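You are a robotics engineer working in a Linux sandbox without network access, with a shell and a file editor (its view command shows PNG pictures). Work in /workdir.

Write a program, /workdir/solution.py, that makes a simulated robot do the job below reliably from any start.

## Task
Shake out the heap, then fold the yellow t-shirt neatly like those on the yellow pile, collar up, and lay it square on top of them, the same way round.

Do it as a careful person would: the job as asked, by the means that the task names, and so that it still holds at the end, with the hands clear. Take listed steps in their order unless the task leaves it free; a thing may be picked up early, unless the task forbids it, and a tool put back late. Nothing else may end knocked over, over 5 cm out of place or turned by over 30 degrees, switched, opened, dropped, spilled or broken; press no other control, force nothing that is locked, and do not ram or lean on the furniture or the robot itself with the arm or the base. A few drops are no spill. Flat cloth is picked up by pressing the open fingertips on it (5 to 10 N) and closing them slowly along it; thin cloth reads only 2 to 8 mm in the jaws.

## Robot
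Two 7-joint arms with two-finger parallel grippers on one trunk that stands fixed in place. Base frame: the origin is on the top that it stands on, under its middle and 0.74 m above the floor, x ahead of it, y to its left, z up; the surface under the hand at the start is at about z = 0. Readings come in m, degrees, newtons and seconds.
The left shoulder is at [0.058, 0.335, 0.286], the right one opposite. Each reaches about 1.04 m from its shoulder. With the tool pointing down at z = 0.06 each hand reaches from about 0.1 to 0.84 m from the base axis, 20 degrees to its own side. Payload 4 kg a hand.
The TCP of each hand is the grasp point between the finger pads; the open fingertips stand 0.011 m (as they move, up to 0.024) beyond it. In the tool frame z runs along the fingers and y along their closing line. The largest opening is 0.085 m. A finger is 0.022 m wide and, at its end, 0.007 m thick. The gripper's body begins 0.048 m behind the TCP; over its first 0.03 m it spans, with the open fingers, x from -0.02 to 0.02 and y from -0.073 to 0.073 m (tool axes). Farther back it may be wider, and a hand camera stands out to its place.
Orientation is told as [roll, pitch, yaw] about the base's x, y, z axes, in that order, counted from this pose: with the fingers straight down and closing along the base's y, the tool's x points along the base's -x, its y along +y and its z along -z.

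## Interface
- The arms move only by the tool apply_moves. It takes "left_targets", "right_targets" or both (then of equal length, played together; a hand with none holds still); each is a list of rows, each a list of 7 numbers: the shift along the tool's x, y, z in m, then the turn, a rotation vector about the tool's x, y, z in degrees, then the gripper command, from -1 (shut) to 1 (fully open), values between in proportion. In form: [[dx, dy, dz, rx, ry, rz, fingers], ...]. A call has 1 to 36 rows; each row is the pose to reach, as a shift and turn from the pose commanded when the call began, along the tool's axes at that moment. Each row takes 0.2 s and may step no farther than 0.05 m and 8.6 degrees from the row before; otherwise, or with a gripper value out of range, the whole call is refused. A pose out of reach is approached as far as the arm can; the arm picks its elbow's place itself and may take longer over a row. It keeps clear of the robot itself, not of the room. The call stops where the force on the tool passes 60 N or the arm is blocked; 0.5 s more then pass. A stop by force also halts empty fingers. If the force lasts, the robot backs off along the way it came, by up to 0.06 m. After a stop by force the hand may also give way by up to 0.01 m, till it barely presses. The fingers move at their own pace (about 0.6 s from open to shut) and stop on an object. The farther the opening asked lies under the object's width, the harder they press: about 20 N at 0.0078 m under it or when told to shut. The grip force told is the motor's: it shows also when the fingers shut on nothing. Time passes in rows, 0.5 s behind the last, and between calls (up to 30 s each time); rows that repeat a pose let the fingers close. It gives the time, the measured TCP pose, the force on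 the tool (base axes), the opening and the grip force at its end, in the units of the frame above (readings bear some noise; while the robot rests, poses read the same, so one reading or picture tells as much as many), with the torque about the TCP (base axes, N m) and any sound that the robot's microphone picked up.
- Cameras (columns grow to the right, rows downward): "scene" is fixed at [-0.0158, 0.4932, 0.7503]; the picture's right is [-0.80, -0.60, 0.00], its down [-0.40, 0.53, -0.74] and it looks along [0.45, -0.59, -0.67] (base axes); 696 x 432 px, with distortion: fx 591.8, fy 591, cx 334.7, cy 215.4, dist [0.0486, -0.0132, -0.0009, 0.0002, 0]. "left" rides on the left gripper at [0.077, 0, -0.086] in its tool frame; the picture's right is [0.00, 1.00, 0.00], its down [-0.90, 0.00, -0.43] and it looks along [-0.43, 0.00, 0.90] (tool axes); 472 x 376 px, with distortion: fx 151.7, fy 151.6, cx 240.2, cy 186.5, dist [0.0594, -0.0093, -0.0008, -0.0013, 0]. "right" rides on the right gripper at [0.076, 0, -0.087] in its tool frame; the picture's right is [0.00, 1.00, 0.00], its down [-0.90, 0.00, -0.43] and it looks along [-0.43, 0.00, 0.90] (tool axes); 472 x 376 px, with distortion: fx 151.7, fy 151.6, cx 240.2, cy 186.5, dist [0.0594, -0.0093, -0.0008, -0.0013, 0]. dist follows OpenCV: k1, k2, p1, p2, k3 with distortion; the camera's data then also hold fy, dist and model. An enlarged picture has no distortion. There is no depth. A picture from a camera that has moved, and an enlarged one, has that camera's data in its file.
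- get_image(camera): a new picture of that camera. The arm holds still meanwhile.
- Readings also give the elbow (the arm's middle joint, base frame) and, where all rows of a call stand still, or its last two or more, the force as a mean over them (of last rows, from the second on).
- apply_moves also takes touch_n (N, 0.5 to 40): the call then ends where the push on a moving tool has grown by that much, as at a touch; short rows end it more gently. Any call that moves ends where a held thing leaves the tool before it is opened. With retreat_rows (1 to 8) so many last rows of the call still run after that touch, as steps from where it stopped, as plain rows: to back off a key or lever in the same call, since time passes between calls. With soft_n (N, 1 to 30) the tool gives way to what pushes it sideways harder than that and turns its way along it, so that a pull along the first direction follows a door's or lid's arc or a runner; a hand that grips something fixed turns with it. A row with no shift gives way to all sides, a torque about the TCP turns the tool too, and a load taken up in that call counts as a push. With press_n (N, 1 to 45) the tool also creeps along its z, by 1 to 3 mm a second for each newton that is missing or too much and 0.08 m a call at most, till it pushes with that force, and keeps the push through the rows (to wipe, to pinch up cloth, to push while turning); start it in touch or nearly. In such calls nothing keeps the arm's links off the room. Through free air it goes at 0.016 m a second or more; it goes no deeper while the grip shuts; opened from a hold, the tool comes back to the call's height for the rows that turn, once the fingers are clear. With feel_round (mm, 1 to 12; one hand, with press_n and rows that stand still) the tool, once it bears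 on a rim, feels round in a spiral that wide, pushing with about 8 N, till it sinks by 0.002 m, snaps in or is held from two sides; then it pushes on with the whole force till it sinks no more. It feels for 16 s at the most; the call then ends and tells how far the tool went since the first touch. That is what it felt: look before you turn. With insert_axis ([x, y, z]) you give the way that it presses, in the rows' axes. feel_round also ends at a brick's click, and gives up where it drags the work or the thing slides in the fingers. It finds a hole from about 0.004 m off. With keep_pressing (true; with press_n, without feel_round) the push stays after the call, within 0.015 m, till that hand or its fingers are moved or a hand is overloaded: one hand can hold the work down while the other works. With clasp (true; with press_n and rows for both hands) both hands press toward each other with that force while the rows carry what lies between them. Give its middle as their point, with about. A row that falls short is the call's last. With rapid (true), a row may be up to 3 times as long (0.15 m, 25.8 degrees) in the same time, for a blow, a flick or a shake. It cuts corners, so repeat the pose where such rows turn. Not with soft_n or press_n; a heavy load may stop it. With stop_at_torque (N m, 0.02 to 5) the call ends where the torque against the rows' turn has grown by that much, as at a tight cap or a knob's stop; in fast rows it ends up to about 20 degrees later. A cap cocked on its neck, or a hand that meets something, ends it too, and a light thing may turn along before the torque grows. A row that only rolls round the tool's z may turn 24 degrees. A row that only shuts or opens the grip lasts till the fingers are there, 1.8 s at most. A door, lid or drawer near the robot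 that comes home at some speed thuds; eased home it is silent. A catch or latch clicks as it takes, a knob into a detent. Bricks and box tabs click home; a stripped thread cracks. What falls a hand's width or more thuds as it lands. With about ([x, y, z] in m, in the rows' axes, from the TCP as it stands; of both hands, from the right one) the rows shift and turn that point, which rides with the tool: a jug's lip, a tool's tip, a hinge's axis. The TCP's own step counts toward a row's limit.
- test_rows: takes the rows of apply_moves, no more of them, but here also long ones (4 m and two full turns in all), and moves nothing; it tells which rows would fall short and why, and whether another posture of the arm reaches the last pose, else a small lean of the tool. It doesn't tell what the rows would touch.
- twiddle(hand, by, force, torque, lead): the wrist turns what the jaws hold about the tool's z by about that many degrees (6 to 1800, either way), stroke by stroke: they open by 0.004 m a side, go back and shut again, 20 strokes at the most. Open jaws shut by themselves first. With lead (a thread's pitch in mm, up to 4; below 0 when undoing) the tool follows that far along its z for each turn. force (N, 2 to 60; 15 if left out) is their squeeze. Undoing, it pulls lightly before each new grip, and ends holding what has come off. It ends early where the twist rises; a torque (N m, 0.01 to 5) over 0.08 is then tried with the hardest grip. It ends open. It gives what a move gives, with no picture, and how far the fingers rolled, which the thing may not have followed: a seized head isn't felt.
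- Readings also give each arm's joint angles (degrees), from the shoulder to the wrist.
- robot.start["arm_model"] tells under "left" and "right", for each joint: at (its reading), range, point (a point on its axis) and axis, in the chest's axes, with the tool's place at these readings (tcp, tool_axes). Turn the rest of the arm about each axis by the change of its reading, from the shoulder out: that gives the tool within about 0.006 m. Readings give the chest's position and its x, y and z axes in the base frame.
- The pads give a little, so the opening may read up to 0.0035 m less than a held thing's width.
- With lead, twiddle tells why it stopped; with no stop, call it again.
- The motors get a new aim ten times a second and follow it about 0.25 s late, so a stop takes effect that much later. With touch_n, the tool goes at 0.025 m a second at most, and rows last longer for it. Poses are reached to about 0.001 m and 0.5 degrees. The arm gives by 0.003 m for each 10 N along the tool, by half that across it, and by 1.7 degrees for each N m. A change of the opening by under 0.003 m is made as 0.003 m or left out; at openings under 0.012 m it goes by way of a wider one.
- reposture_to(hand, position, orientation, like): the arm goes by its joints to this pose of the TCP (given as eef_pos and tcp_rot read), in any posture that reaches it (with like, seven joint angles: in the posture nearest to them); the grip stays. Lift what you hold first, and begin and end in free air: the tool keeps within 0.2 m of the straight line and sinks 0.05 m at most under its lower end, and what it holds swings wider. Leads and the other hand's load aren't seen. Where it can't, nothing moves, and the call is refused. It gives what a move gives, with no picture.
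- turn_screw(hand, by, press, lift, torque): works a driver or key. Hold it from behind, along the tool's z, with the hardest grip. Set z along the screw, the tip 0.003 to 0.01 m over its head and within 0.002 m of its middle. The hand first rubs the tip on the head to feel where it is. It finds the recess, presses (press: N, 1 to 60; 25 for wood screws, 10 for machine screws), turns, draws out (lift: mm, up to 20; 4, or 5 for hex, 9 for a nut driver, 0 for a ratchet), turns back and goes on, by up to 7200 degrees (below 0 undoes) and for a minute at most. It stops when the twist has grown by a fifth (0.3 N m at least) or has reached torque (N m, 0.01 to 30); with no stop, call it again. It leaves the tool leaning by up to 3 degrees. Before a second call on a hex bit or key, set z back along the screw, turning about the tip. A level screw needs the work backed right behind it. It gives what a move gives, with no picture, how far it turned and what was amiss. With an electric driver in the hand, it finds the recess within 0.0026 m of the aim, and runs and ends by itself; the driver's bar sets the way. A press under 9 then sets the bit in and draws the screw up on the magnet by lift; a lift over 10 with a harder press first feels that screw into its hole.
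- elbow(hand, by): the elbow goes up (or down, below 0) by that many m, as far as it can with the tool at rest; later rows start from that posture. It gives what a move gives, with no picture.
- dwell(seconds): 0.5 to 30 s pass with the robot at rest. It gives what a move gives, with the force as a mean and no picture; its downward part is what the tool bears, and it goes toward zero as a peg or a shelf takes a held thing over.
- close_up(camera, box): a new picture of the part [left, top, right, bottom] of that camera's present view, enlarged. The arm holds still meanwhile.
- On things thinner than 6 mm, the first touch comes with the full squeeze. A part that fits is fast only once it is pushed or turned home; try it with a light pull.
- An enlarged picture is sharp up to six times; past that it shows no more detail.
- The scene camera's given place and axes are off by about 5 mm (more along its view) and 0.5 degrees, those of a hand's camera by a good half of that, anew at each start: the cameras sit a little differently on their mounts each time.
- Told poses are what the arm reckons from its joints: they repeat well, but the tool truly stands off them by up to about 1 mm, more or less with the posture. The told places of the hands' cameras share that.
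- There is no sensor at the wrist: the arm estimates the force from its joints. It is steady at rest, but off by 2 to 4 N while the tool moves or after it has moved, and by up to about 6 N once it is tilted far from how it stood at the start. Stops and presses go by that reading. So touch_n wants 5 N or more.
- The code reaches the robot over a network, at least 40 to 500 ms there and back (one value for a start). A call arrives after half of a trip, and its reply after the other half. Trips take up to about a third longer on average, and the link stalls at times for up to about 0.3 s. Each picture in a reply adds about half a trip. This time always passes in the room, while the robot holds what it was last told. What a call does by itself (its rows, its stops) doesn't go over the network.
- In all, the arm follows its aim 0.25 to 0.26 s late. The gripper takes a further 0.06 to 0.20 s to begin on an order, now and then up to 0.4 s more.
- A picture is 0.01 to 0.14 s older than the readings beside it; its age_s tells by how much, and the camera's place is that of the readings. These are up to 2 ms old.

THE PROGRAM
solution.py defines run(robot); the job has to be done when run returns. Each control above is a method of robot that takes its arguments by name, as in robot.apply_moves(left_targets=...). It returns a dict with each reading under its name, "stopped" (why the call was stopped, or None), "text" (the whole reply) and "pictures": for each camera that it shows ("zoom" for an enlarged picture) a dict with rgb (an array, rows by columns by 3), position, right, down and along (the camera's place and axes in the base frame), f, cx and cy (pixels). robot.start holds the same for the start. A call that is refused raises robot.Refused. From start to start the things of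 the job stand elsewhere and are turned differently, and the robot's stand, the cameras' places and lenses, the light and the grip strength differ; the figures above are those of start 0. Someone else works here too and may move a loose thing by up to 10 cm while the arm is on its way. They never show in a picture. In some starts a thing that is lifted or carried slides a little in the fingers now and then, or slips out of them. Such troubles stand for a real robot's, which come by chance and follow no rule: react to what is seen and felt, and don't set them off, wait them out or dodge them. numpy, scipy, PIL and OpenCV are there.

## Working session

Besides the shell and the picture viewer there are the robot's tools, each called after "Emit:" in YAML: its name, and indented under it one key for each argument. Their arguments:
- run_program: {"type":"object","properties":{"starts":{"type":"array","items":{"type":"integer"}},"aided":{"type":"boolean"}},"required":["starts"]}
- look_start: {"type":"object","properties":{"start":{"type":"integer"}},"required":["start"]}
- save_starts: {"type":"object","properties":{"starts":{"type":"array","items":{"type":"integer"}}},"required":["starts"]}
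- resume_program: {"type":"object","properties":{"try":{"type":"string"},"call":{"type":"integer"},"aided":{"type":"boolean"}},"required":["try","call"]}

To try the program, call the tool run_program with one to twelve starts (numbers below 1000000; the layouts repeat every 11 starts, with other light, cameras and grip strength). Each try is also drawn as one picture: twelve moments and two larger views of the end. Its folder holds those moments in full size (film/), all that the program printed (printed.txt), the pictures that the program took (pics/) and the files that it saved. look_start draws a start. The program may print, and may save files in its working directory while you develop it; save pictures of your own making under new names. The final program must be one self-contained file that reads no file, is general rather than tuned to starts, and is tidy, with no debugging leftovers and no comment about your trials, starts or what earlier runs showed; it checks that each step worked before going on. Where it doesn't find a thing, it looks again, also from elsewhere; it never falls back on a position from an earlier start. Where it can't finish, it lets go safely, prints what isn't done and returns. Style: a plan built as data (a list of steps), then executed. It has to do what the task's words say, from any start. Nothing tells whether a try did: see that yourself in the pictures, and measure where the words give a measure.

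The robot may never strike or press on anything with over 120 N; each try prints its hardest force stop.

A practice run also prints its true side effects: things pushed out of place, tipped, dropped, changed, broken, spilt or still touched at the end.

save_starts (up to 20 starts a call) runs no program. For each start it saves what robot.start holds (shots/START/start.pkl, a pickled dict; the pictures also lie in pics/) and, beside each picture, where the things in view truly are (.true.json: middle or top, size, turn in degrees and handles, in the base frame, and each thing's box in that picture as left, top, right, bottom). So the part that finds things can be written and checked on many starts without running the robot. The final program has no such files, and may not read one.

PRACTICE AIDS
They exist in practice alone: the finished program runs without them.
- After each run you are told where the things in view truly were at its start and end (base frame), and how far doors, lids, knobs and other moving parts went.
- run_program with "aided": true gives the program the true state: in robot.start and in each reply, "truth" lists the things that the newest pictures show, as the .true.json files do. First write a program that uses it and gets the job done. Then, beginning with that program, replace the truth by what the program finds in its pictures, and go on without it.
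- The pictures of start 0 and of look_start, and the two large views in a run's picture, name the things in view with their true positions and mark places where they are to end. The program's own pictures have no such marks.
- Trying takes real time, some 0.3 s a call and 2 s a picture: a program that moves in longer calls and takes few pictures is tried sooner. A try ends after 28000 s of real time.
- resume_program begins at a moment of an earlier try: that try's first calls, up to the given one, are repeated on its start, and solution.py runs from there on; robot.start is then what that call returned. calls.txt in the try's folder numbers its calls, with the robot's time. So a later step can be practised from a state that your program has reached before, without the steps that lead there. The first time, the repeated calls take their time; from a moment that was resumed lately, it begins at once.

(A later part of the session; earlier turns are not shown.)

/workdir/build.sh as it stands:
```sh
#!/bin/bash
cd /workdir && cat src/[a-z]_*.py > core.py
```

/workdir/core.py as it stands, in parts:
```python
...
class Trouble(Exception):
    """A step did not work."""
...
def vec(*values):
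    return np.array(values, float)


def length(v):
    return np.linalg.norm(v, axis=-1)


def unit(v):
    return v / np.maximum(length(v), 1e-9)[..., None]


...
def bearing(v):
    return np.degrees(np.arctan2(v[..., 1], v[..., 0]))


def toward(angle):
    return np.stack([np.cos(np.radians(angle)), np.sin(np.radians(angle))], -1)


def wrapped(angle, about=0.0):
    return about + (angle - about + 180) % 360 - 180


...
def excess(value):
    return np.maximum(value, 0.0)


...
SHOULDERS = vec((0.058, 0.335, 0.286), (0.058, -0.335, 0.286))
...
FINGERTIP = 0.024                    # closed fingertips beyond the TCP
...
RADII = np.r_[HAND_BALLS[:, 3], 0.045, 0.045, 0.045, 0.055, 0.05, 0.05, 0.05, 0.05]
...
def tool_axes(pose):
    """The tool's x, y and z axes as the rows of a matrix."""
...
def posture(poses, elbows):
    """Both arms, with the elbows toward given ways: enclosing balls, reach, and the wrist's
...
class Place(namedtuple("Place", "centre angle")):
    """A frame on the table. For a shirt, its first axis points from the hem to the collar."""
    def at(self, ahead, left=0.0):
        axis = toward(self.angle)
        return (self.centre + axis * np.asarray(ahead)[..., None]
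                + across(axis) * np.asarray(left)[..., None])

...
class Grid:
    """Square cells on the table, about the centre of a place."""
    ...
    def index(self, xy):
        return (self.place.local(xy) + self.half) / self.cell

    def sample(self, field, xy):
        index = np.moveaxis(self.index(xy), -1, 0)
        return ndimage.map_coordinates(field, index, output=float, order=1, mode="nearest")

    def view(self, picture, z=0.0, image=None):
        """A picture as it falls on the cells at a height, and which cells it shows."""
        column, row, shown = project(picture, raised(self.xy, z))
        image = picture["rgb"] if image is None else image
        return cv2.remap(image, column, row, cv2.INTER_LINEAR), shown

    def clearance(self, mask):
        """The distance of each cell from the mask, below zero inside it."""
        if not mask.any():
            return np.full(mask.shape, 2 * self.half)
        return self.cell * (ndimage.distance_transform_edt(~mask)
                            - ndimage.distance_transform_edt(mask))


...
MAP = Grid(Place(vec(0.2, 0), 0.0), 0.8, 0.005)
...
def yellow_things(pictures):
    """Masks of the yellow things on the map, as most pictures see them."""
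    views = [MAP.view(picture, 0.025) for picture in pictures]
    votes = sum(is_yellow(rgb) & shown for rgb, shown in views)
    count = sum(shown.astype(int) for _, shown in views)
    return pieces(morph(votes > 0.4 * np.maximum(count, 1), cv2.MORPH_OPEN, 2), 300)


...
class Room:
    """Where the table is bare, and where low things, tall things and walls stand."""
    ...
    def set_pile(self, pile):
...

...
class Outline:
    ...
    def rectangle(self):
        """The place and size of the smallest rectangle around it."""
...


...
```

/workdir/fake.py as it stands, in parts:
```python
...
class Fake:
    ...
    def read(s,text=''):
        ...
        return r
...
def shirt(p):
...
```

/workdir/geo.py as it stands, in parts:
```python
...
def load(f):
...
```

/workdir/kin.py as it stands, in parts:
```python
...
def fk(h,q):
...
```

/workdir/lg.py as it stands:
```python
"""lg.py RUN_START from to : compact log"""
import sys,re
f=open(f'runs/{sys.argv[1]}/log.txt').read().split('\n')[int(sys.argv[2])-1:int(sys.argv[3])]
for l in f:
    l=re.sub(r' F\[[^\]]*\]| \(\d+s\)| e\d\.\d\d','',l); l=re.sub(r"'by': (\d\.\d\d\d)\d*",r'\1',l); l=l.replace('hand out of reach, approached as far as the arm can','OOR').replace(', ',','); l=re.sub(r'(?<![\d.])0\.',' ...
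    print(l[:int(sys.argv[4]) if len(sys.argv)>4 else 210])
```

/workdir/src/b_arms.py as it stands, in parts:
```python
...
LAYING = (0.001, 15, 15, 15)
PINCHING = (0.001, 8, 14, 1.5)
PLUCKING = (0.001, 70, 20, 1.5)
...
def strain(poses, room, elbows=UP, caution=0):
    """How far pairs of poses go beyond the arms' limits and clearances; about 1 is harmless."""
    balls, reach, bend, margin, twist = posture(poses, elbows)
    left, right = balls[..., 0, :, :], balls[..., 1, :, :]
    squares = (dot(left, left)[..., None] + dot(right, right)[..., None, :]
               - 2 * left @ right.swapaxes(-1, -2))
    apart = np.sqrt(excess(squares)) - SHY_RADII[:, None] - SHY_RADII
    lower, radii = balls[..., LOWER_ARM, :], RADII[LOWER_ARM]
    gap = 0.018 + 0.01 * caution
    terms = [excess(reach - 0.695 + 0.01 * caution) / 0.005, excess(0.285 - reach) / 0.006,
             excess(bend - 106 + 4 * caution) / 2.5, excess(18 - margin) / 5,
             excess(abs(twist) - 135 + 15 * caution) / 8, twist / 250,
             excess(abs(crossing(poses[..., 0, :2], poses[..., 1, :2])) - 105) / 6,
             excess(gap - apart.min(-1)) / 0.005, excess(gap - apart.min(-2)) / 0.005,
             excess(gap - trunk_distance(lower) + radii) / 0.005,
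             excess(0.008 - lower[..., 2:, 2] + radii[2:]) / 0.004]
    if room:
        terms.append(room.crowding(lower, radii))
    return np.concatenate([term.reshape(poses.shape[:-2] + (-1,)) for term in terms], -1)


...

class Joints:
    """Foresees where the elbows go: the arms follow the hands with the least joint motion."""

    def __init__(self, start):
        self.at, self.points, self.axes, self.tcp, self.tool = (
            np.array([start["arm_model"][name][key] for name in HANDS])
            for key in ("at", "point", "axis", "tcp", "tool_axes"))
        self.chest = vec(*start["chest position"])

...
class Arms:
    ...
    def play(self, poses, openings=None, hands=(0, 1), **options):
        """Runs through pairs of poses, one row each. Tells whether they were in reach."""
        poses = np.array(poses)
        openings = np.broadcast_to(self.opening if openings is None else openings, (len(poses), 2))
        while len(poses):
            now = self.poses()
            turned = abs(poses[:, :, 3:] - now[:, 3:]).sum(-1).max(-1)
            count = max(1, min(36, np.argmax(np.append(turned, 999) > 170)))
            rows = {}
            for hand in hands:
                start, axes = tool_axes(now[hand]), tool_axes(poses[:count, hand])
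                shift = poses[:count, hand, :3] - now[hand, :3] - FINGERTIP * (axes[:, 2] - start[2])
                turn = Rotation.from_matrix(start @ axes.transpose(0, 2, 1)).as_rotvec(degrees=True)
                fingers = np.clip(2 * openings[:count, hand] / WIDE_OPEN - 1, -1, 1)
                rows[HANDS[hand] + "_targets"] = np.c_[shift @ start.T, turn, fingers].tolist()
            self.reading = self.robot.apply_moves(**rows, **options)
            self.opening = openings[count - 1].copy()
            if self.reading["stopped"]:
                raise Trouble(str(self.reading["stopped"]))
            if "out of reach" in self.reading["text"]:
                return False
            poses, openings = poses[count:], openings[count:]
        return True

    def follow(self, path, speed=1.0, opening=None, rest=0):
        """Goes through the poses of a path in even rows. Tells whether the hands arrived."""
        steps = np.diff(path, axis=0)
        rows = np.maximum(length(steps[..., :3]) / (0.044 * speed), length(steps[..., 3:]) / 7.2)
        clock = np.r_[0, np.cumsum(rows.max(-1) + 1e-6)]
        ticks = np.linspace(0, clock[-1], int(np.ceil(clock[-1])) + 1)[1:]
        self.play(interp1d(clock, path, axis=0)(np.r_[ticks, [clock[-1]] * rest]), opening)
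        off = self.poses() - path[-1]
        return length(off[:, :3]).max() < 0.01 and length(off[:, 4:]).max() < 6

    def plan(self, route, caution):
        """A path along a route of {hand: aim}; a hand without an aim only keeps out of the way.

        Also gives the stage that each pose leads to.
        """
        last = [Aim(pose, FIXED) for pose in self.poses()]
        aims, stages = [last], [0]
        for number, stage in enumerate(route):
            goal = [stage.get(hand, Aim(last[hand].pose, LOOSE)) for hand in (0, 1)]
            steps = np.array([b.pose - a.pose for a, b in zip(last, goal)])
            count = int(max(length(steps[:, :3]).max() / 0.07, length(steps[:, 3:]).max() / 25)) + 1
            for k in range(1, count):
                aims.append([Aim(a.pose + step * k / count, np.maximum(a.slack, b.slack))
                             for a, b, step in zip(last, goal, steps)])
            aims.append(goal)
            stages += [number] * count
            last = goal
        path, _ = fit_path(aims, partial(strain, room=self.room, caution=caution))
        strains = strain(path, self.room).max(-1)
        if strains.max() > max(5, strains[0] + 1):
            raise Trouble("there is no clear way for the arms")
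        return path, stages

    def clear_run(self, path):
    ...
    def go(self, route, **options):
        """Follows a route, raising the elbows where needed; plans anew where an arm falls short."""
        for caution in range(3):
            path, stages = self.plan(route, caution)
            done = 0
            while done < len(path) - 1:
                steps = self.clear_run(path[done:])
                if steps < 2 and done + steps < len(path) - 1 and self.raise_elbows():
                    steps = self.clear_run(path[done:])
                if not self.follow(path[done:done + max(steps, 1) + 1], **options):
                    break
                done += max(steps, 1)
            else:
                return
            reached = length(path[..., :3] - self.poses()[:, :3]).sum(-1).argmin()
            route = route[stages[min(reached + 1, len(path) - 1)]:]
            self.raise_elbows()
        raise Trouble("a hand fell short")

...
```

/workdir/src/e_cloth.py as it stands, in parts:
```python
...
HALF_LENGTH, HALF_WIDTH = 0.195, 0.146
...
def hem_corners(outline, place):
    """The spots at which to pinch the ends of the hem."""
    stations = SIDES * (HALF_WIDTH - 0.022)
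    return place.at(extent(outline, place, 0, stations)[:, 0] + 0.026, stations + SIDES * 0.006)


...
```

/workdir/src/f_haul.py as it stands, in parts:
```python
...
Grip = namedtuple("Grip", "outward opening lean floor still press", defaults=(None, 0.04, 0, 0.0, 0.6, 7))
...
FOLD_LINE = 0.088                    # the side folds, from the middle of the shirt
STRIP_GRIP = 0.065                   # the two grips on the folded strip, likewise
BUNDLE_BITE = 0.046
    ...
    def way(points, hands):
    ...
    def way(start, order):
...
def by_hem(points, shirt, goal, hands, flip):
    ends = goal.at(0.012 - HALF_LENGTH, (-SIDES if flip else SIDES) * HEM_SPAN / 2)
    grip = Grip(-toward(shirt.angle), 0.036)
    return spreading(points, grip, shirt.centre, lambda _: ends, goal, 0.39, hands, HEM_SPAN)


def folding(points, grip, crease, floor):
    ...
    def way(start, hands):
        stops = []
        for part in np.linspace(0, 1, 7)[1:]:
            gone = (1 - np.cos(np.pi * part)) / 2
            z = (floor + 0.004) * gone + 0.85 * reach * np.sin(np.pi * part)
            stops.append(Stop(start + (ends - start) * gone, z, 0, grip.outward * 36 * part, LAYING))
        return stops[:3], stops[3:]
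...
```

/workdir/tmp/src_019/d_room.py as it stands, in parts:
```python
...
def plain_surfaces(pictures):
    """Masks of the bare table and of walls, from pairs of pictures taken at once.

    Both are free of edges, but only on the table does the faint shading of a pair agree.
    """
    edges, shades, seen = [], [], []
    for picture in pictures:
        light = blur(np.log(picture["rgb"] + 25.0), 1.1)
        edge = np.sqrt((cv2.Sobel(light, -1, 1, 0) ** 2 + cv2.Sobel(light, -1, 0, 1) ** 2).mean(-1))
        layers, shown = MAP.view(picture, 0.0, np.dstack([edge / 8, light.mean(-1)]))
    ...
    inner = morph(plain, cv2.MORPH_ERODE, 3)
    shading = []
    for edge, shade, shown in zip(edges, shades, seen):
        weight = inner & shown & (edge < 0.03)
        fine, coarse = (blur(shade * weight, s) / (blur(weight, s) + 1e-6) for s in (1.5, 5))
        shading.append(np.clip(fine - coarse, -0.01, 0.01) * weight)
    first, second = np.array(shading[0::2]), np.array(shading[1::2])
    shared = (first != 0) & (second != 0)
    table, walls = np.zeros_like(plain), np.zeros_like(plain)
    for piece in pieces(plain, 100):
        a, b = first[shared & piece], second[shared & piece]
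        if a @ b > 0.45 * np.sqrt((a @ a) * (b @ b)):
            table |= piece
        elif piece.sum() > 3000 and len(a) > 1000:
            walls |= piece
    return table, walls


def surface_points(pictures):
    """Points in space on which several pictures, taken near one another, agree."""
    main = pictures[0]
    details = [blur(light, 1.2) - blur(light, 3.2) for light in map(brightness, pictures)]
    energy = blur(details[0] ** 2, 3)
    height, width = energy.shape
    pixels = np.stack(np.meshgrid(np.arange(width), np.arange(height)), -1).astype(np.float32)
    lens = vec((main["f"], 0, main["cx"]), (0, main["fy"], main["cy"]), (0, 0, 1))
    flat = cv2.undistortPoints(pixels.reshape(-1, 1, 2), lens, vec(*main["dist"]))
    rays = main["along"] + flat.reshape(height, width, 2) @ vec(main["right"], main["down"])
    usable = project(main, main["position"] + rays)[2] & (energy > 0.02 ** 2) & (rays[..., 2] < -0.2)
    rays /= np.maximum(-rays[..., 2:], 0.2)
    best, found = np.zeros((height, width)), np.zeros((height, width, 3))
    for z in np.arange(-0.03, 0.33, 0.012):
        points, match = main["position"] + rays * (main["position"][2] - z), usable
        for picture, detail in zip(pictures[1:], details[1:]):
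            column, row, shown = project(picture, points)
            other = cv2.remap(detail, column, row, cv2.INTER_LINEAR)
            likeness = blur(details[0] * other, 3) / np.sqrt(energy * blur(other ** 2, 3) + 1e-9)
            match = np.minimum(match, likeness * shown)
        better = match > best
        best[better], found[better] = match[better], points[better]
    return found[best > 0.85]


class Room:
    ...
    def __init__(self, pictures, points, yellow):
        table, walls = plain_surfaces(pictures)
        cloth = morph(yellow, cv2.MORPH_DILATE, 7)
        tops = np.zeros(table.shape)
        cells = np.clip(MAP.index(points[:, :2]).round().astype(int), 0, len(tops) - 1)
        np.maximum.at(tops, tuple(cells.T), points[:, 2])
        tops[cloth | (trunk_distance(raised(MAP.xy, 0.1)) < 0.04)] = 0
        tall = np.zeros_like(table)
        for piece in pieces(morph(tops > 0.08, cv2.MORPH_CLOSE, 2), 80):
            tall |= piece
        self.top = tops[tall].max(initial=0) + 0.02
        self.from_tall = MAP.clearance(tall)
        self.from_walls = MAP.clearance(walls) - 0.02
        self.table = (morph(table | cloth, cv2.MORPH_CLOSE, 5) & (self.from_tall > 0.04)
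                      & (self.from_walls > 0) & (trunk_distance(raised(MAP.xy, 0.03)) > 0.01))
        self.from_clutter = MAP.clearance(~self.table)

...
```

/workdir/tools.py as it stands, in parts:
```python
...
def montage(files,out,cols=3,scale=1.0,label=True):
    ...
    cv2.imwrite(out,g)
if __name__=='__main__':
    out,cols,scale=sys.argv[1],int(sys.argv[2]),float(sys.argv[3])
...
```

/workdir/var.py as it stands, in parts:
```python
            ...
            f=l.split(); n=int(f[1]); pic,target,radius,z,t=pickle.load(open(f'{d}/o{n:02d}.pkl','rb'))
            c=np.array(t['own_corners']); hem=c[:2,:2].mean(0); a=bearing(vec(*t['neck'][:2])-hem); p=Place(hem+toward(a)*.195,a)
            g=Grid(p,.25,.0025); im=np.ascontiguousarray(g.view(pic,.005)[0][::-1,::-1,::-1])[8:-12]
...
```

View /workdir/tmp/m.png

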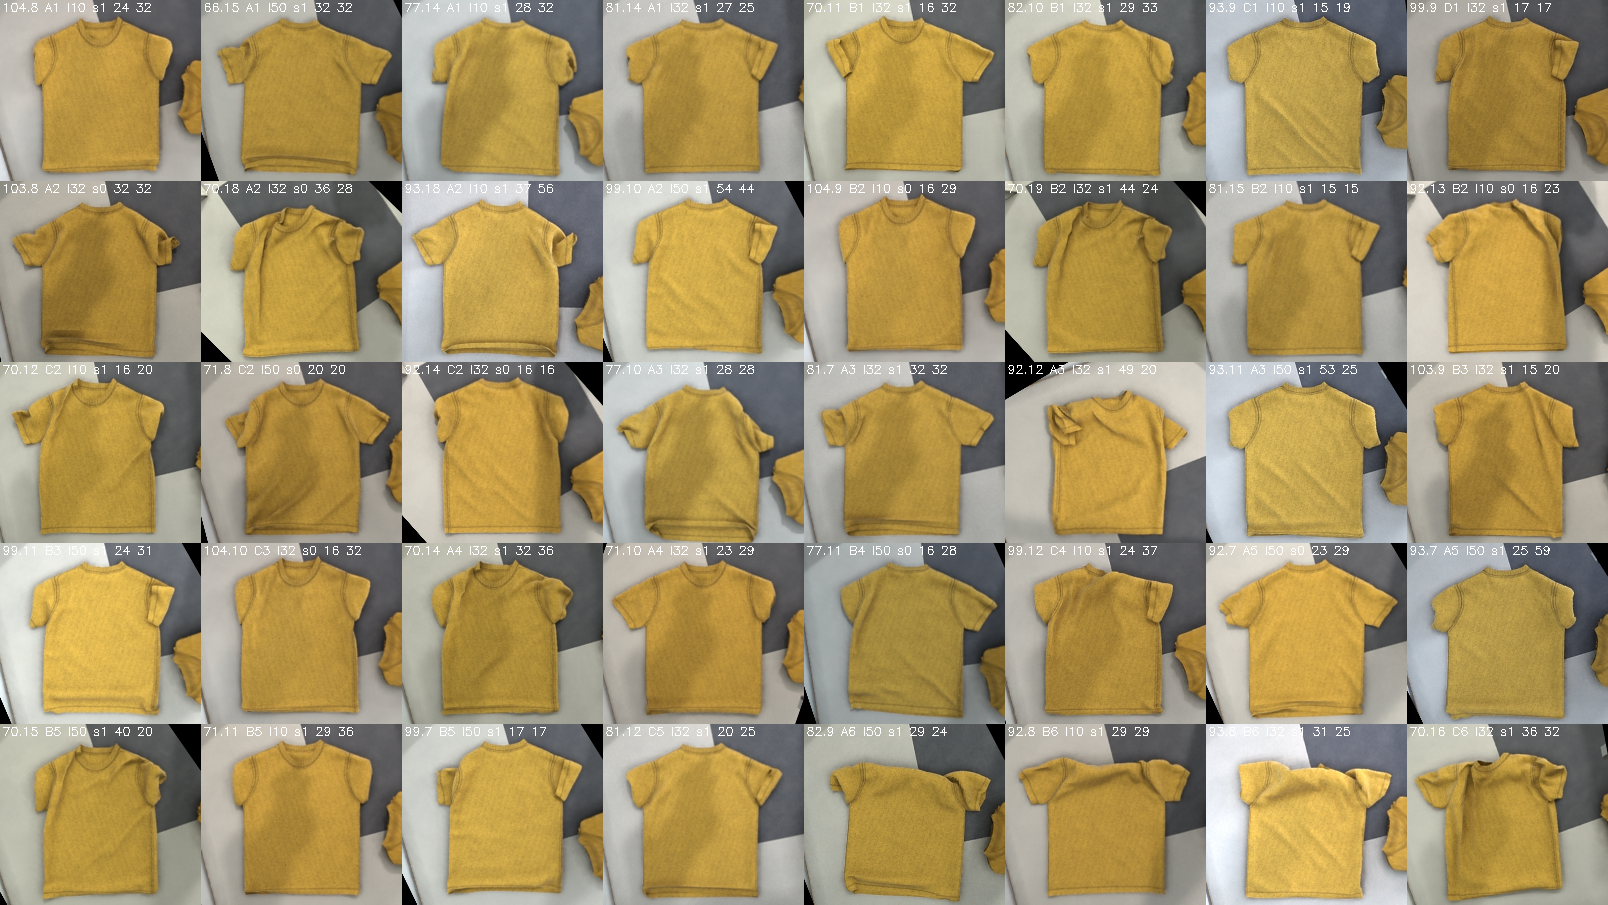

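```bash
cd /workdir; cat > last.py <<'E'
"""last.py RUN n starts.. : last n looks (not the pile's) in the shirt's frame at 1 px/1.6 mm"""
import sys,glob,pickle,re
from core import *
from tools import montage
ims=[]; n=int(sys.argv[2])
for k in sys.argv[3:]:
    d=f'runs/{sys.argv[1]}_start{k}'; L=open(d+'/log.txt').read()
    hems=re.findall(r'< find_hem P\(\[([-\d.]+), ([-\d.]+)\],([-\d]+)\)',L); pile=re.findall(r'< as_pile P\(\[([-\d.]+), ([-\d.]+)\],([-\d]+)\)',L)[-1]; pile=Place(vec(*pile[:2]),float(pile[2]))
    p=Place(vec(*hems[-1][:2]),float(hems[-1][2])); fs=sorted(glob.glob(d+'/o*.pkl')); row=[]
    for f in fs[::-1]:
        pic,target,radius,z,t=pickle.load(open(f,'rb')); on=length(target-pile.centre)<.04
        if on and z<.05: continue
        q=pile if on else Place(p.at(.09),p.angle) if radius<.2 else p; half=.15 if radius<.2 else .24
        g=Grid(q,half,half/150); im=np.ascontiguousarray(g.view(pic,z)[0][::-1,::-1,::-1])
        if on: cv2.rectangle(im,(60,50),(240,250),(255,0,0),1)
        if t:
            for c,col in zip(t['own_corners']+[t['neck']],[(0,0,255)]*2+[(0,200,0)]*2+[(255,255,255)]): cv2.circle(im,tuple(int(300-v) for v in g.index(vec(*c[:2]))[::-1]),3,col,1)
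        cv2.putText(im,f"{k}.{f[-6:-4]} {t and t['top_z']}",(2,12),0,.45,(255,255,255),1); row.append(im)
        if len(row)==n: break
    ims+=row[::-1]
montage(ims,'tmp/m.png',n if n>3 else 2*n,1)
E
python3 last.py 020 5 77 82 92 99; for k in 70 71 81; do n=$(grep -n 'force on the tool' runs/020_start$k/log.txt | head -1 | cut -d: -f1); python3 lg.py 020_start$k $((n-5)) $n 500 | grep -v neckl | sed -E 's/; the commanded.*measured one//' | cut -c1-290; done
```

```text
  #285 apply 8  t659.4  l [.308,-.115,.341] w.03 J[68,28,13,64,-6,89,-27] | r [.271,-.381,.403] w.0304 J[-55,-15,-28,99,-7,94,27] |
  #287 truth [[.412,-.214,.019],[.288,-.145,.026],[.362,-.129,.017],[.425,-.138,.026]] [.316,-.189,.002] .29 .052
< look O([.362,-.115],.0328,True)
> take [[.402,-.177],[.288,-.114]] ([-.484,-.875],.054,18,.000,.250,7) (19.464,(1,0),(331.035,151.035)) 
  drift 10 of 11 13.1 trunk 68 [[113,54,38,108,22,22,-75],[-16,37,-29,136,18,2,116]]
  #288 apply 22  t665.4 ['stopped in row 21 (left hand): the force on the tool passed its limit at 77 N (the readings are from after the stop) (hand on the other arm)'] l [.306,-.121,.155] w.054 J[78,36,15,87,4,58,-31] | r [.365,-.22,.164] w.0544 J[-24,18,-38,122,-4,42,115] |
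  #174 truth [[.506,-.132,.017],[.722,-.226,.045],[.721,-.217,.002],[.364,-.205,.009]] [.552,-.21,.002] .28 .073
  #175 apply 6  t435.5  l [.27,.379,.404] w.03 J[-4,-14,7,100,2,93,10] | r [.425,-.242,.452] w.03 J[19,0,6,81,-1,87,2] |
  #177 truth [[.506,-.132,.017],[.722,-.226,.045],[.721,-.217,.002],[.364,-.205,.009]] [.552,-.21,.002] .28 .073
< look O([.572,-.205],.0311,True)
> take [[.714,-.248],[.397,-.219]] (None,.040,0,.000,.600,7) (4.929,(1,0),(None,None)) 
  #178 apply 18  t440.7 ['stopped in row 18 (right hand): the force on the tool passed its limit at 60 N (the readings are from after the stop)'] l [.395,-.218,.117] w.04 J[47,55,-25,59,20,66,-10] | r [.71,-.248,.125] w.0396 J[11,49,8,67,-9,55,11] |
  strain 2.0 twist 9 at 11 of 12 [[.39,-.1,.02,134.64,12.7,16.18],[.52,-.13,.02,322.7,.19,17.36]]
  drift 7 of 11 .4 tw 11 [[61,33,26,87,-21,68,-41],[-20,52,-64,84,29,68,97]]
  #240 apply 17  t542.0  l [.366,.021,.221] w.0545 J[62,26,27,92,-14,69,-39] | r [.5,-.121,.196] w.0545 J[-16,43,-58,88,25,65,77] |
  drift 0 of 4 .4 tw 11 [[60,33,25,87,-21,68,-41],[-20,52,-63,84,28,68,97]]
  #241 elbow 0 {'hand': 'right',.052} t544.0  l [.366,.022,.221] w.0545 J[62,26,27,93,-14,69,-39] | r [.5,-.121,.196] w.0545 J[2,32,-23,89,-2,61,100] |
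  #242 apply 16  t548.0 ['stopped in row 16 (left hand): the force on the tool passed its limit at 63 N (the readings are from after the stop) (hand on the other arm)'] l [.408,-.062,.038] w.0545 J[66,50,19,85,-5,50,-16] | r [.515,-.15,.045] w.0545 J[-18,52,-40,102,14,32,131] |Traceback (most recent call last):
  File "/workdir/last.py", line 9, in <module>
    p=Place(vec(*hems[-1][:2]),float(hems[-1][2])); fs=sorted(glob.glob(d+'/o*.pkl')); row=[]
                 ~~~~^^^^
IndexError: list index out of range
```

View /workdir/tmp/m.png

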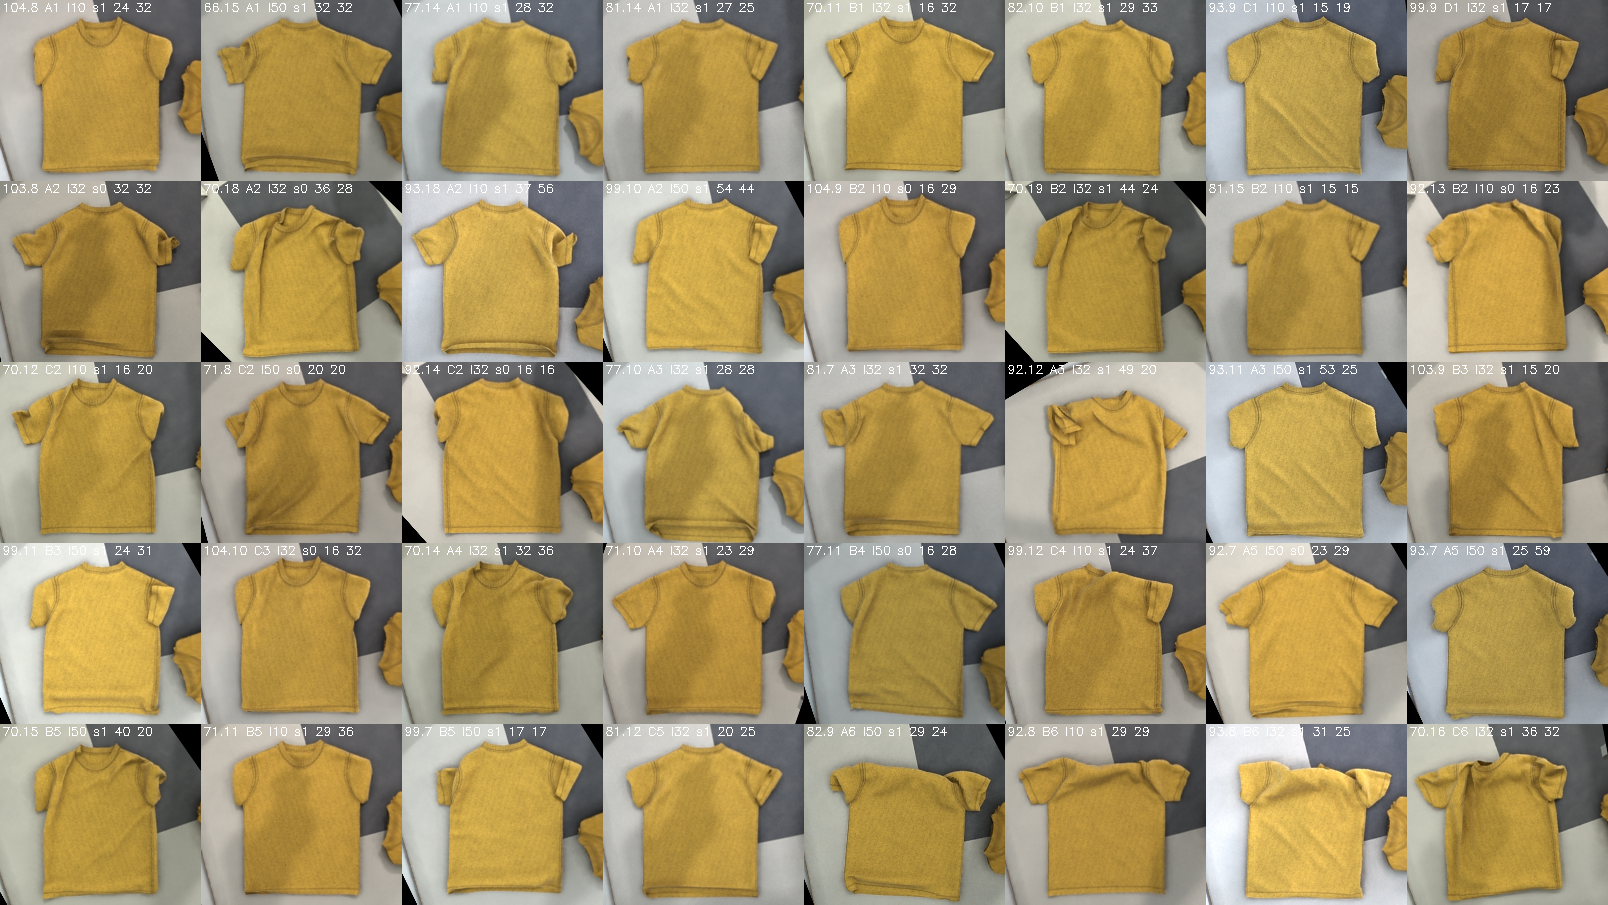

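```bash
cd /workdir; export OMP_NUM_THREADS=1; python3 - <<'E'
s=open('last.py').read()
s=s.replace("""    p=Place(vec(*hems[-1][:2]),float(hems[-1][2])); fs""","""    n0=L[:L.rindex('> take',0,L.rindex('< cuff_of',0,L.rindex('< cuff_of'))+200) if 0 else L.rindex('< cuff_of',0,L.rindex('< cuff_of'))].count('< look')
    if not hems:
        t=pickle.load(open(f'{d}/o{n0:02d}.pkl','rb'))[4]; hem=np.array(t['own_corners'])[:2,:2].mean(0); a=bearing(vec(*t['neck'][:2])-hem); hems=[(*(hem+toward(a)*.195),a)]
    p=Place(vec(*hems[-1][:2]),float(hems[-1][2])); fs""").replace("""pile=re.findall(r'< as_pile P\\(\\[([-\\d.]+), ([-\\d.]+)\\],([-\\d]+)\\)',L)[-1]; pile=Place(vec(*pile[:2]),float(pile[2]))""","pile=pickle.load(open(d+'/room.pkl','rb'))[1]")
open('last.py','w').write(s)
E
python3 last.py 020 5 77 82 92 99 && echo OK; cat > gap.py <<'E'
import kin
from core import *
def poses(q):
    ps=[];el=[]
    for h in (0,1):
        tcp,ax,P,A=kin.fk(h,q[h]); p=np.zeros(6); p[:3]=tcp+FINGERTIP*ax[2]; p[4:]=unit(ax[2,:2])*np.degrees(np.arccos(-ax[2,2])); p[3]=bearing(tool_axes(p)[:2]@ax[0]*vec(1,-1)); ps.append(p); el.append(P[3]-SHOULDERS[h])
    return np.array(ps),np.array(el)
def gap(q):
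    ps,el=poses(q); print(np.round(ps,2).tolist()); b=posture(ps,el)[0]; d=length(b[0][:,None]-b[1])-RADII[:,None]-RADII
    print([(*map(int,np.unravel_index(i,d.shape)),round(float(d.flat[i]),3)) for i in np.argsort(d,None)[:5]])
E
python3 - <<'E'
from gap import *
import pickle
gap([[78,36,15,87,4,58,-31],[-24,18,-38,122,-4,42,115]]); gap([[66,50,19,85,-5,50,-16],[-18,52,-40,102,14,32,131]]); gap([[47,55,-25,59,20,66,-10],[11,49,8,67,-9,55,11]])
import glob
for d in sorted(glob.glob('runs/020*')):
    room=pickle.load(open(d+'/room.pkl','rb'))[0]; print(d[-3:],[round(float(MAP.sample(room.from_walls,vec([.7,y]))[0]),2) for y in (-.3,-.15,0,.15,.3)],end='; ')
E
grep -n 'arm was blocked' runs/020_start81/log.txt | head -1 | cut -c1-420
```

```text
OK
[[0.31, -0.12, 0.13, 143.1, 11.08, 4.97], [0.37, -0.21, 0.14, -55.48, -1.3, 13.69]]
[(6, 6, -0.037), (7, 7, -0.022), (8, 6, -0.001), (7, 6, 0.0), (6, 8, 0.004)]
[[0.41, -0.07, 0.02, 146.21, 6.55, 8.96], [0.51, -0.14, 0.02, -28.51, -1.39, 23.13]]
[(6, 6, -0.025), (7, 7, 0.0), (7, 6, 0.013), (6, 8, 0.018), (8, 6, 0.019)]
[[0.4, -0.22, 0.09, 120.93, 0.04, -4.34], [0.71, -0.24, 0.1, -167.34, 9.34, 2.37]]
[(11, 14, 0.036), (11, 16, 0.046), (11, 15, 0.05), (11, 13, 0.055), (11, 17, 0.08)]
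103 [0.12, 0.08, 0.08, 0.08, 0.08]; 104 [0.11, 0.09, 0.09, 0.09, 0.08]; t66 [0.14, 0.09, 0.08, 0.09, 0.08]; t70 [0.13, 0.09, 0.08, 0.08, 0.09]; t71 [0.14, 0.09, 0.08, 0.08, 0.08]; t77 [0.12, 0.08, 0.08, 0.08, 0.07]; t81 [0.14, 0.09, 0.08, 0.08, 0.08]; t82 [0.14, 0.09, 0.08, 0.09, 0.08]; t88 [0.1, 0.08, 0.08, 0.08, 0.08]; t92 [0.13, 0.08, 0.08, 0.08, 0.08]; t93 [0.11, 0.09, 0.09, 0.09, 0.09]; t99 [0.13, 0.08, 0.08, 0.09, 0.08]; 130:  #96 apply 2  t219.4 (9s) ['stopped in row 2 (left hand): the arm was blocked (arm near the other arm); the commanded pose is now the measured one'] l [0.309,-0.161,0.35] F[1,-1,-2] w0.0025 J[43,36,-44,57,24,91,-60] e0.63 | r [0.579,-0.234,0.35] F[-1,0,0] w0.002 J[20,32,16,56,-4,94,-24] e0.64 |
```

View /workdir/tmp/m.png

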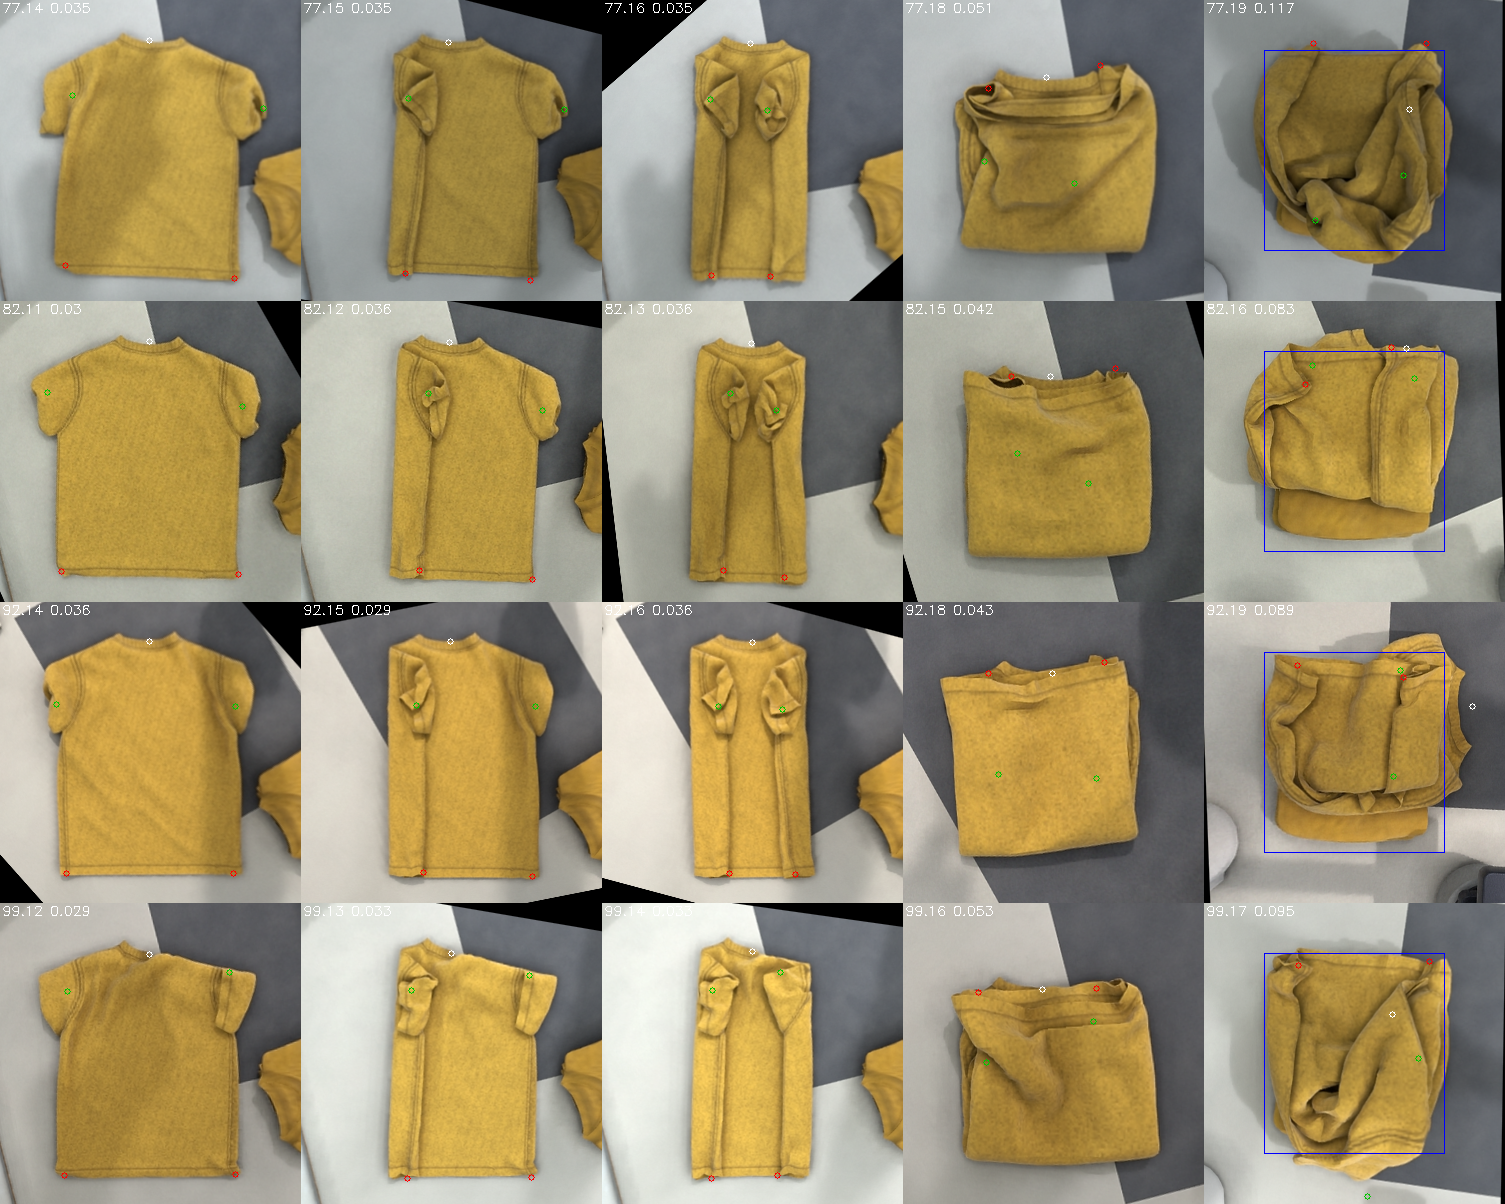

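```bash
cd /workdir; export OMP_NUM_THREADS=1; python3 - <<'E'
from gap import *
gap([[43,36,-44,57,24,91,-60],[20,32,16,56,-4,94,-24]])
import pickle
room=pickle.load(open('runs/020_start71/room.pkl','rb'))[0]; ps,el=poses([[47,55,-25,59,20,66,-10],[11,49,8,67,-9,55,11]]); b=posture(ps,el)[0][1]
print(b[[6,7,8,11]].round(3), MAP.sample(room.from_walls,b[[6,7,8,11],:2]).round(3), MAP.sample(room.from_tall,b[[6,7,8,11],:2]).round(3))
E
python3 lg.py 020_start81 124 130 | cut -c1-170
```

```text
[[0.3, -0.16, 0.33, 161.2, 0.58, -3.9], [0.58, -0.24, 0.32, 162.5, -0.51, -4.49]]
[(11, 15, 0.017), (11, 14, 0.025), (10, 15, 0.026), (10, 14, 0.036), (7, 14, 0.05)]
[[ 0.759 -0.23   0.231]
 [ 0.729 -0.237  0.312]
 [ 0.688 -0.246  0.229]
 [ 0.656 -0.254  0.425]] [0.069 0.095 0.132 0.163] [0.163 0.136 0.101 0.077]
  #93 apply 5  t215.6  l [.308,-.162,.415] w.0025 J[55,35,-23,39,14,104,-52] | r [.579,-.236,.414] w.002 J[15,32,13,43,-7,105,-23] |
  drift 0 of 13 3.1 apartL 24 [[51,32,-24,56,12,90,-53],[19,32,13,55,-3,95,-25]]
  #94 apply 2  t217.1  l [.308,-.161,.358] w.0025 J[46,34,-36,56,19,91,-57] | r [.579,-.234,.357] w.002 J[20,32,15,55,-4,95,-24] |
  drift 0 of 12 5.2 apartL 24 [[43,34,-37,67,19,78,-59],[23,33,16,63,-1,87,-27]]
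  #95 elbow 0 {'hand': 'left',.011} t218.0  l [.308,-.161,.358] w.0025 J[46,34,-36,55,19,91,-57] | r [.579,-.234,.357] w.002 J[20,32,15,55,-4,95,-24] |
  drift 0 of 12 5.2 apartL 24 [[43,34,-37,67,19,78,-59],[23,33,16,63,-1,87,-27]]
  #96 apply 2  t219.4 ['stopped in row 2 (left hand): the arm was blocked (arm near the other arm); the commanded pose is now the measured one'] l [.309,-.161,.35] w.0025
```

```bash
cd /workdir; export OMP_NUM_THREADS=1 OPENBLAS_NUM_THREADS=1
python3 - <<'E'
def sub(p,*pairs):
    s=open(p).read()
    for a,b in pairs:
        assert s.count(a)==1,(p,a,s.count(a)); s=s.replace(a,b)
    open(p,'w').write(s)
open('sub.py','w').write('''def sub(p,*pairs):
    s=open(p).read()
    for a,b in pairs:
        assert s.count(a)==1,(p,a,s.count(a)); s=s.replace(a,b)
    open(p,'w').write(s)
def between(p,a,b,new):
    s=open(p).read(); i=s.index(a); j=s.index(b,i) if b else len(s); open(p,'w').write(s[:i]+new+s[j:])
''')
from sub import *
sub('src/b_arms.py',
 ("PINCHING = (0.001, 8, 14, 1.5)","PINCHING = (0.001, 8, 7, 1.5)"),
 ("excess(gap - apart.min(-1)) / 0.005, excess(gap - apart.min(-2)) / 0.005,","excess(gap - apart.min(-1)) / 0.004, excess(gap - apart.min(-2)) / 0.004,"),
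 ("""            if self.reading["stopped"]:
                raise Trouble(str(self.reading["stopped"]))
            if "out of reach" in self.reading["text"]:
                return False
""","""            if "out of reach" in self.reading["text"] or "arm near" in str(self.reading["stopped"]):
                return False
            if self.reading["stopped"]:
                raise Trouble(str(self.reading["stopped"]))
"""),
 ("""            count = int(max(length(steps[:, :3]).max() / 0.07, length(steps[:, 3:]).max() / 25)) + 1
""","""            count = int(max(length(steps[:, :3]).max() / 0.07, length(steps[:, 3:]).max() / 25)
                        * (1 + caution / 2)) + 1
"""),
 ("""        strains = strain(path, self.room).max(-1)
        if strains.max() > max(5, strains[0] + 1):
            raise Trouble("there is no clear way for the arms")
        return path, stages
""","""        strains = strain(finer(path, 3), self.room).max(-1)
        return (path, stages) if strains.max() < max(4, strains[0] + 1) else (None, None)
"""),
 ("        Also gives the stage that each pose leads to.\n","        Also gives the stage that each pose leads to; None for both if there is no clear way.\n"),
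 ("""            done = 0
            while done""","""            if path is None:
                continue
            done = 0
            while done"""),
 ("""        raise Trouble("a hand fell short")""","""        raise Trouble("the arms found no way")"""),
 ("class Joints:","""def finer(path, parts):
    ticks = np.arange(len(path))
    return interp1d(ticks, path, axis=0)(np.linspace(0, ticks[-1], parts * ticks[-1] + 1))


class Joints:"""),
 ("""                if not self.follow(path[done:done + max(steps, 1) + 1], **options):""","""                if not self.follow(path[done:done + max(steps, 1) + 1], **options):"""),
 ("        steps = np.diff(path, axis=0)\n        rows =","        path = np.concatenate([[self.poses()], path[1:]])\n        steps = np.diff(path, axis=0)\n        rows ="),
)
sub('src/d_room.py',
 ("        self.from_walls = MAP.clearance(walls) - 0.02\n","        self.from_walls = np.min([wall_distance(wall) for wall in walls] + [np.ones(tops.shape)], 0)\n"),
 ("    table, walls = np.zeros_like(plain), np.zeros_like(plain)\n","    table, walls = np.zeros_like(plain), []\n"),
 ("            walls |= piece\n","            walls.append(piece)\n"),
 ('"""Masks of the bare table and of walls, from','"""Masks of the bare table and of each wall, from'),
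 ("def surface_points(",'''def wall_distance(wall):
    """How far each cell of the map lies in front of the straight foot of a wall."""
    normals = toward(np.arange(0, 360, 1.0))
    feet = np.quantile(MAP.xy[wall][::7] @ normals.T, 0.01, axis=0)
    return feet.max() - 0.025 - MAP.xy @ normals[feet.argmax()]


def surface_points('''))
sub('src/e_cloth.py',("[:, 0] + 0.026, stations","[:, 0] + 0.017, stations"))
sub('src/f_haul.py',("Grip(-toward(shirt.angle), 0.036)\n    return spreading","Grip(-toward(shirt.angle), 0.028)\n    return spreading"),
 ("""    ends = goal.at(0.012 - HALF_LENGTH,""","""    ends = goal.at(0.008 - HALF_LENGTH,"""),
 ("STRIP_GRIP = 0.065 ","STRIP_GRIP = 0.067 "),("0.85 * reach","0.78 * reach"))
E
./build.sh; ls runs/016_start*/ | head -20; grep -n "pickle\|Room(" t_map.py | head
```

```text
runs/016_start22/:
calls.txt
film
film.png
log.txt
pics
printed.txt
solution.py

runs/016_start23/:
calls.txt
film
film.png
log.txt
pics
printed.txt
solution.py

runs/016_start25/:
calls.txt
1:import sys,glob,cv2,numpy as np,warnings,time,pickle,os
11:    room=Room(cs,np.concatenate([surface_points(cs[4+h::2]) for h in (0,1)]),np.any(Y,0))
20:pickle.dump(rooms,open('tmp/rooms.pkl','wb'))
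```

```bash
cd /workdir; export OMP_NUM_THREADS=1 OPENBLAS_NUM_THREADS=1; python3 - <<'E'
from sub import *
sub('src/b_arms.py',("        path = np.concatenate([[self.poses()], path[1:]])\n","        now = self.poses()\n        now[:, 3] = wrapped(now[:, 3], path[0, :, 3])\n        path = np.concatenate([[now], path[1:]])\n"))
E
./build.sh; cat t_map.py; ls runs/019_start55/pics | head -5; cat runs/019_start55/pics/$(ls runs/019_start55/pics | grep json | head -1) | head -c 600; grep -n "def load" -A12 geo.py
```

```text
import sys,glob,cv2,numpy as np,warnings,time,pickle,os
from core import *
from geo import load
from tools import montage
def show(a): return np.ascontiguousarray(a[::-1,::-1])
outs=[]; rooms={}
for d in sys.argv[1:]:
    k=int(d.split('start')[1])
    al=[load(f) for f in sorted(glob.glob(f'{d}/pics/*.png')) if '/000' not in f][:14]; cs=al[:10]
    Y=yellow_things(cs)
    room=Room(cs,np.concatenate([surface_points(cs[4+h::2]) for h in (0,1)]),np.any(Y,0))
    for m,z in zip(Y,(al[11],al[13])):
        o=Outline(z,MAP.xy[m].mean(0),0.03,0.2); p=as_pile(o)
        if p: room.set_pile(p); pile=p
        else: heap=o.centre
    rooms[k%11]=(room,tuple(pile),heap)
    vis=np.ma.median(np.ma.array([MAP.view(c)[0] for c in cs],mask=[np.dstack([~MAP.view(c)[1]]*3) for c in cs]),axis=0).filled(0).astype('u1')[...,::-1]//2
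    vis[room.from_clutter>0]+=np.uint8((0,70,0)); vis[room.from_walls<0]=(60,60,120); vis[room.from_tall<0]=(0,0,255)
    vis=show(vis)[30:230,30:290].copy(); cv2.putText(vis,str(k),(2,12),0,.5,(255,255,255)); outs+=[vis]
pickle.dump(rooms,open('tmp/rooms.pkl','wb'))
montage(outs,'tmp/m.png',4,1.4)
000_left.json
000_left.png
000_right.json
000_right.png
000_scene.json
{"position": [0.361, 0.1418, 0.3701], "right": [0.0011, 1.0, 0.0006], "down": [0.9035, -0.0013, 0.4286], "along": [0.4286, -0.0, -0.9035], "f": 151.7, "cx": 240.2, "cy": 186.5, "fy": 151.6, "dist": [0.0594, -0.0093, -0.0008, -0.0013, 0], "model": "radial", "age_s": 0.065}2:def load(f):
3-    c=json.load(open(f[:-4]+'.json')); c['rgb']=cv2.imread(f)[...,::-1].copy()
4-    for k in ('position','right','down','along'): c[k]=np.array(c[k])
5-    return c
6-def project(c,P):
7-    d=P-c['position']; z=d@c['along']; zz=np.maximum(z,1e-3)
8-    x=d@c['right']/zz; y=d@c['down']/zz
9-    r2=x*x+y*y
10-    if 'dist' in c:
11-        k1,k2,p1,p2,_=c['dist']; r2c=np.minimum(r2,4.5); k=1+k1*r2c+k2*r2c*r2c
12-        x,y=x*k+2*p1*x*y+p2*(r2+2*x*x), y*k+p1*(r2+2*y*y)+2*p2*x*y
13-    u=c['f']*x+c['cx']; v=c.get('fy',c['f'])*y+c['cy']
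14-    bad=(z<0.01)|(r2>4.5)
```

```bash
cd /workdir; export OMP_NUM_THREADS=1 OPENBLAS_NUM_THREADS=1; cat > t_map.py <<'E'
import sys,glob,cv2,numpy as np,pickle,os
from core import *
from geo import load
from tools import montage
def one(d):
    k=int(d.split('start')[1])
    cs=[load(f) for f in sorted(glob.glob(f'{d}/pics/*.png')) if '/000' not in f][:10]
    Y=yellow_things(cs); room=Room(cs,np.concatenate([surface_points(cs[4+h::2]) for h in (0,1)]),np.any(Y,0))
    _,pile,heap,_=pickle.load(open(d+'/room.pkl','rb')); room.set_pile(pile)
    vis=np.ma.median(np.ma.array([MAP.view(c)[0] for c in cs],mask=[np.dstack([~MAP.view(c)[1]]*3) for c in cs]),axis=0).filled(0).astype('u1')[...,::-1]//2
    vis[room.from_clutter>0]+=np.uint8((0,70,0)); vis[room.from_walls<0,2]+=80; vis[room.from_tall<0]=(0,0,255)
    vis=vis[::-1,::-1][25:225,30:290].copy(); cv2.putText(vis,str(k%11),(2,12),0,.5,(255,255,255))
    return k%11,(room,tuple(pile),heap),vis,MAP.sample(room.from_walls,vec((0,0),(.3,.3),(.3,-.3))).round(3)
if __name__=='__main__':
    import multiprocessing as mp
    res=mp.Pool(2).map(one,sys.argv[1:],1); print([(r[0],r[3].tolist()) for r in res])
    pickle.dump({r[0]:r[1] for r in res},open('tmp/rooms.pkl','wb')); montage([r[2] for r in res],'tmp/m.png',4,1.2)
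E
python3 t_map.py runs/019_start* && echo OK
```

```text
[(0, [0.789, 0.479, 0.5]), (1, [0.743, 0.459, 0.427]), (2, [0.588, 0.573, 0.164]), (3, [0.585, 0.578, 0.161]), (4, [0.789, 0.479, 0.5]), (5, [0.788, 0.472, 0.504]), (6, [0.74, 0.42, 0.462]), (7, [0.737, 0.422, 0.454]), (8, [0.739, 0.424, 0.455]), (9, [0.768, 0.473, 0.463]), (10, [0.74, 0.42, 0.462])]
OK
```

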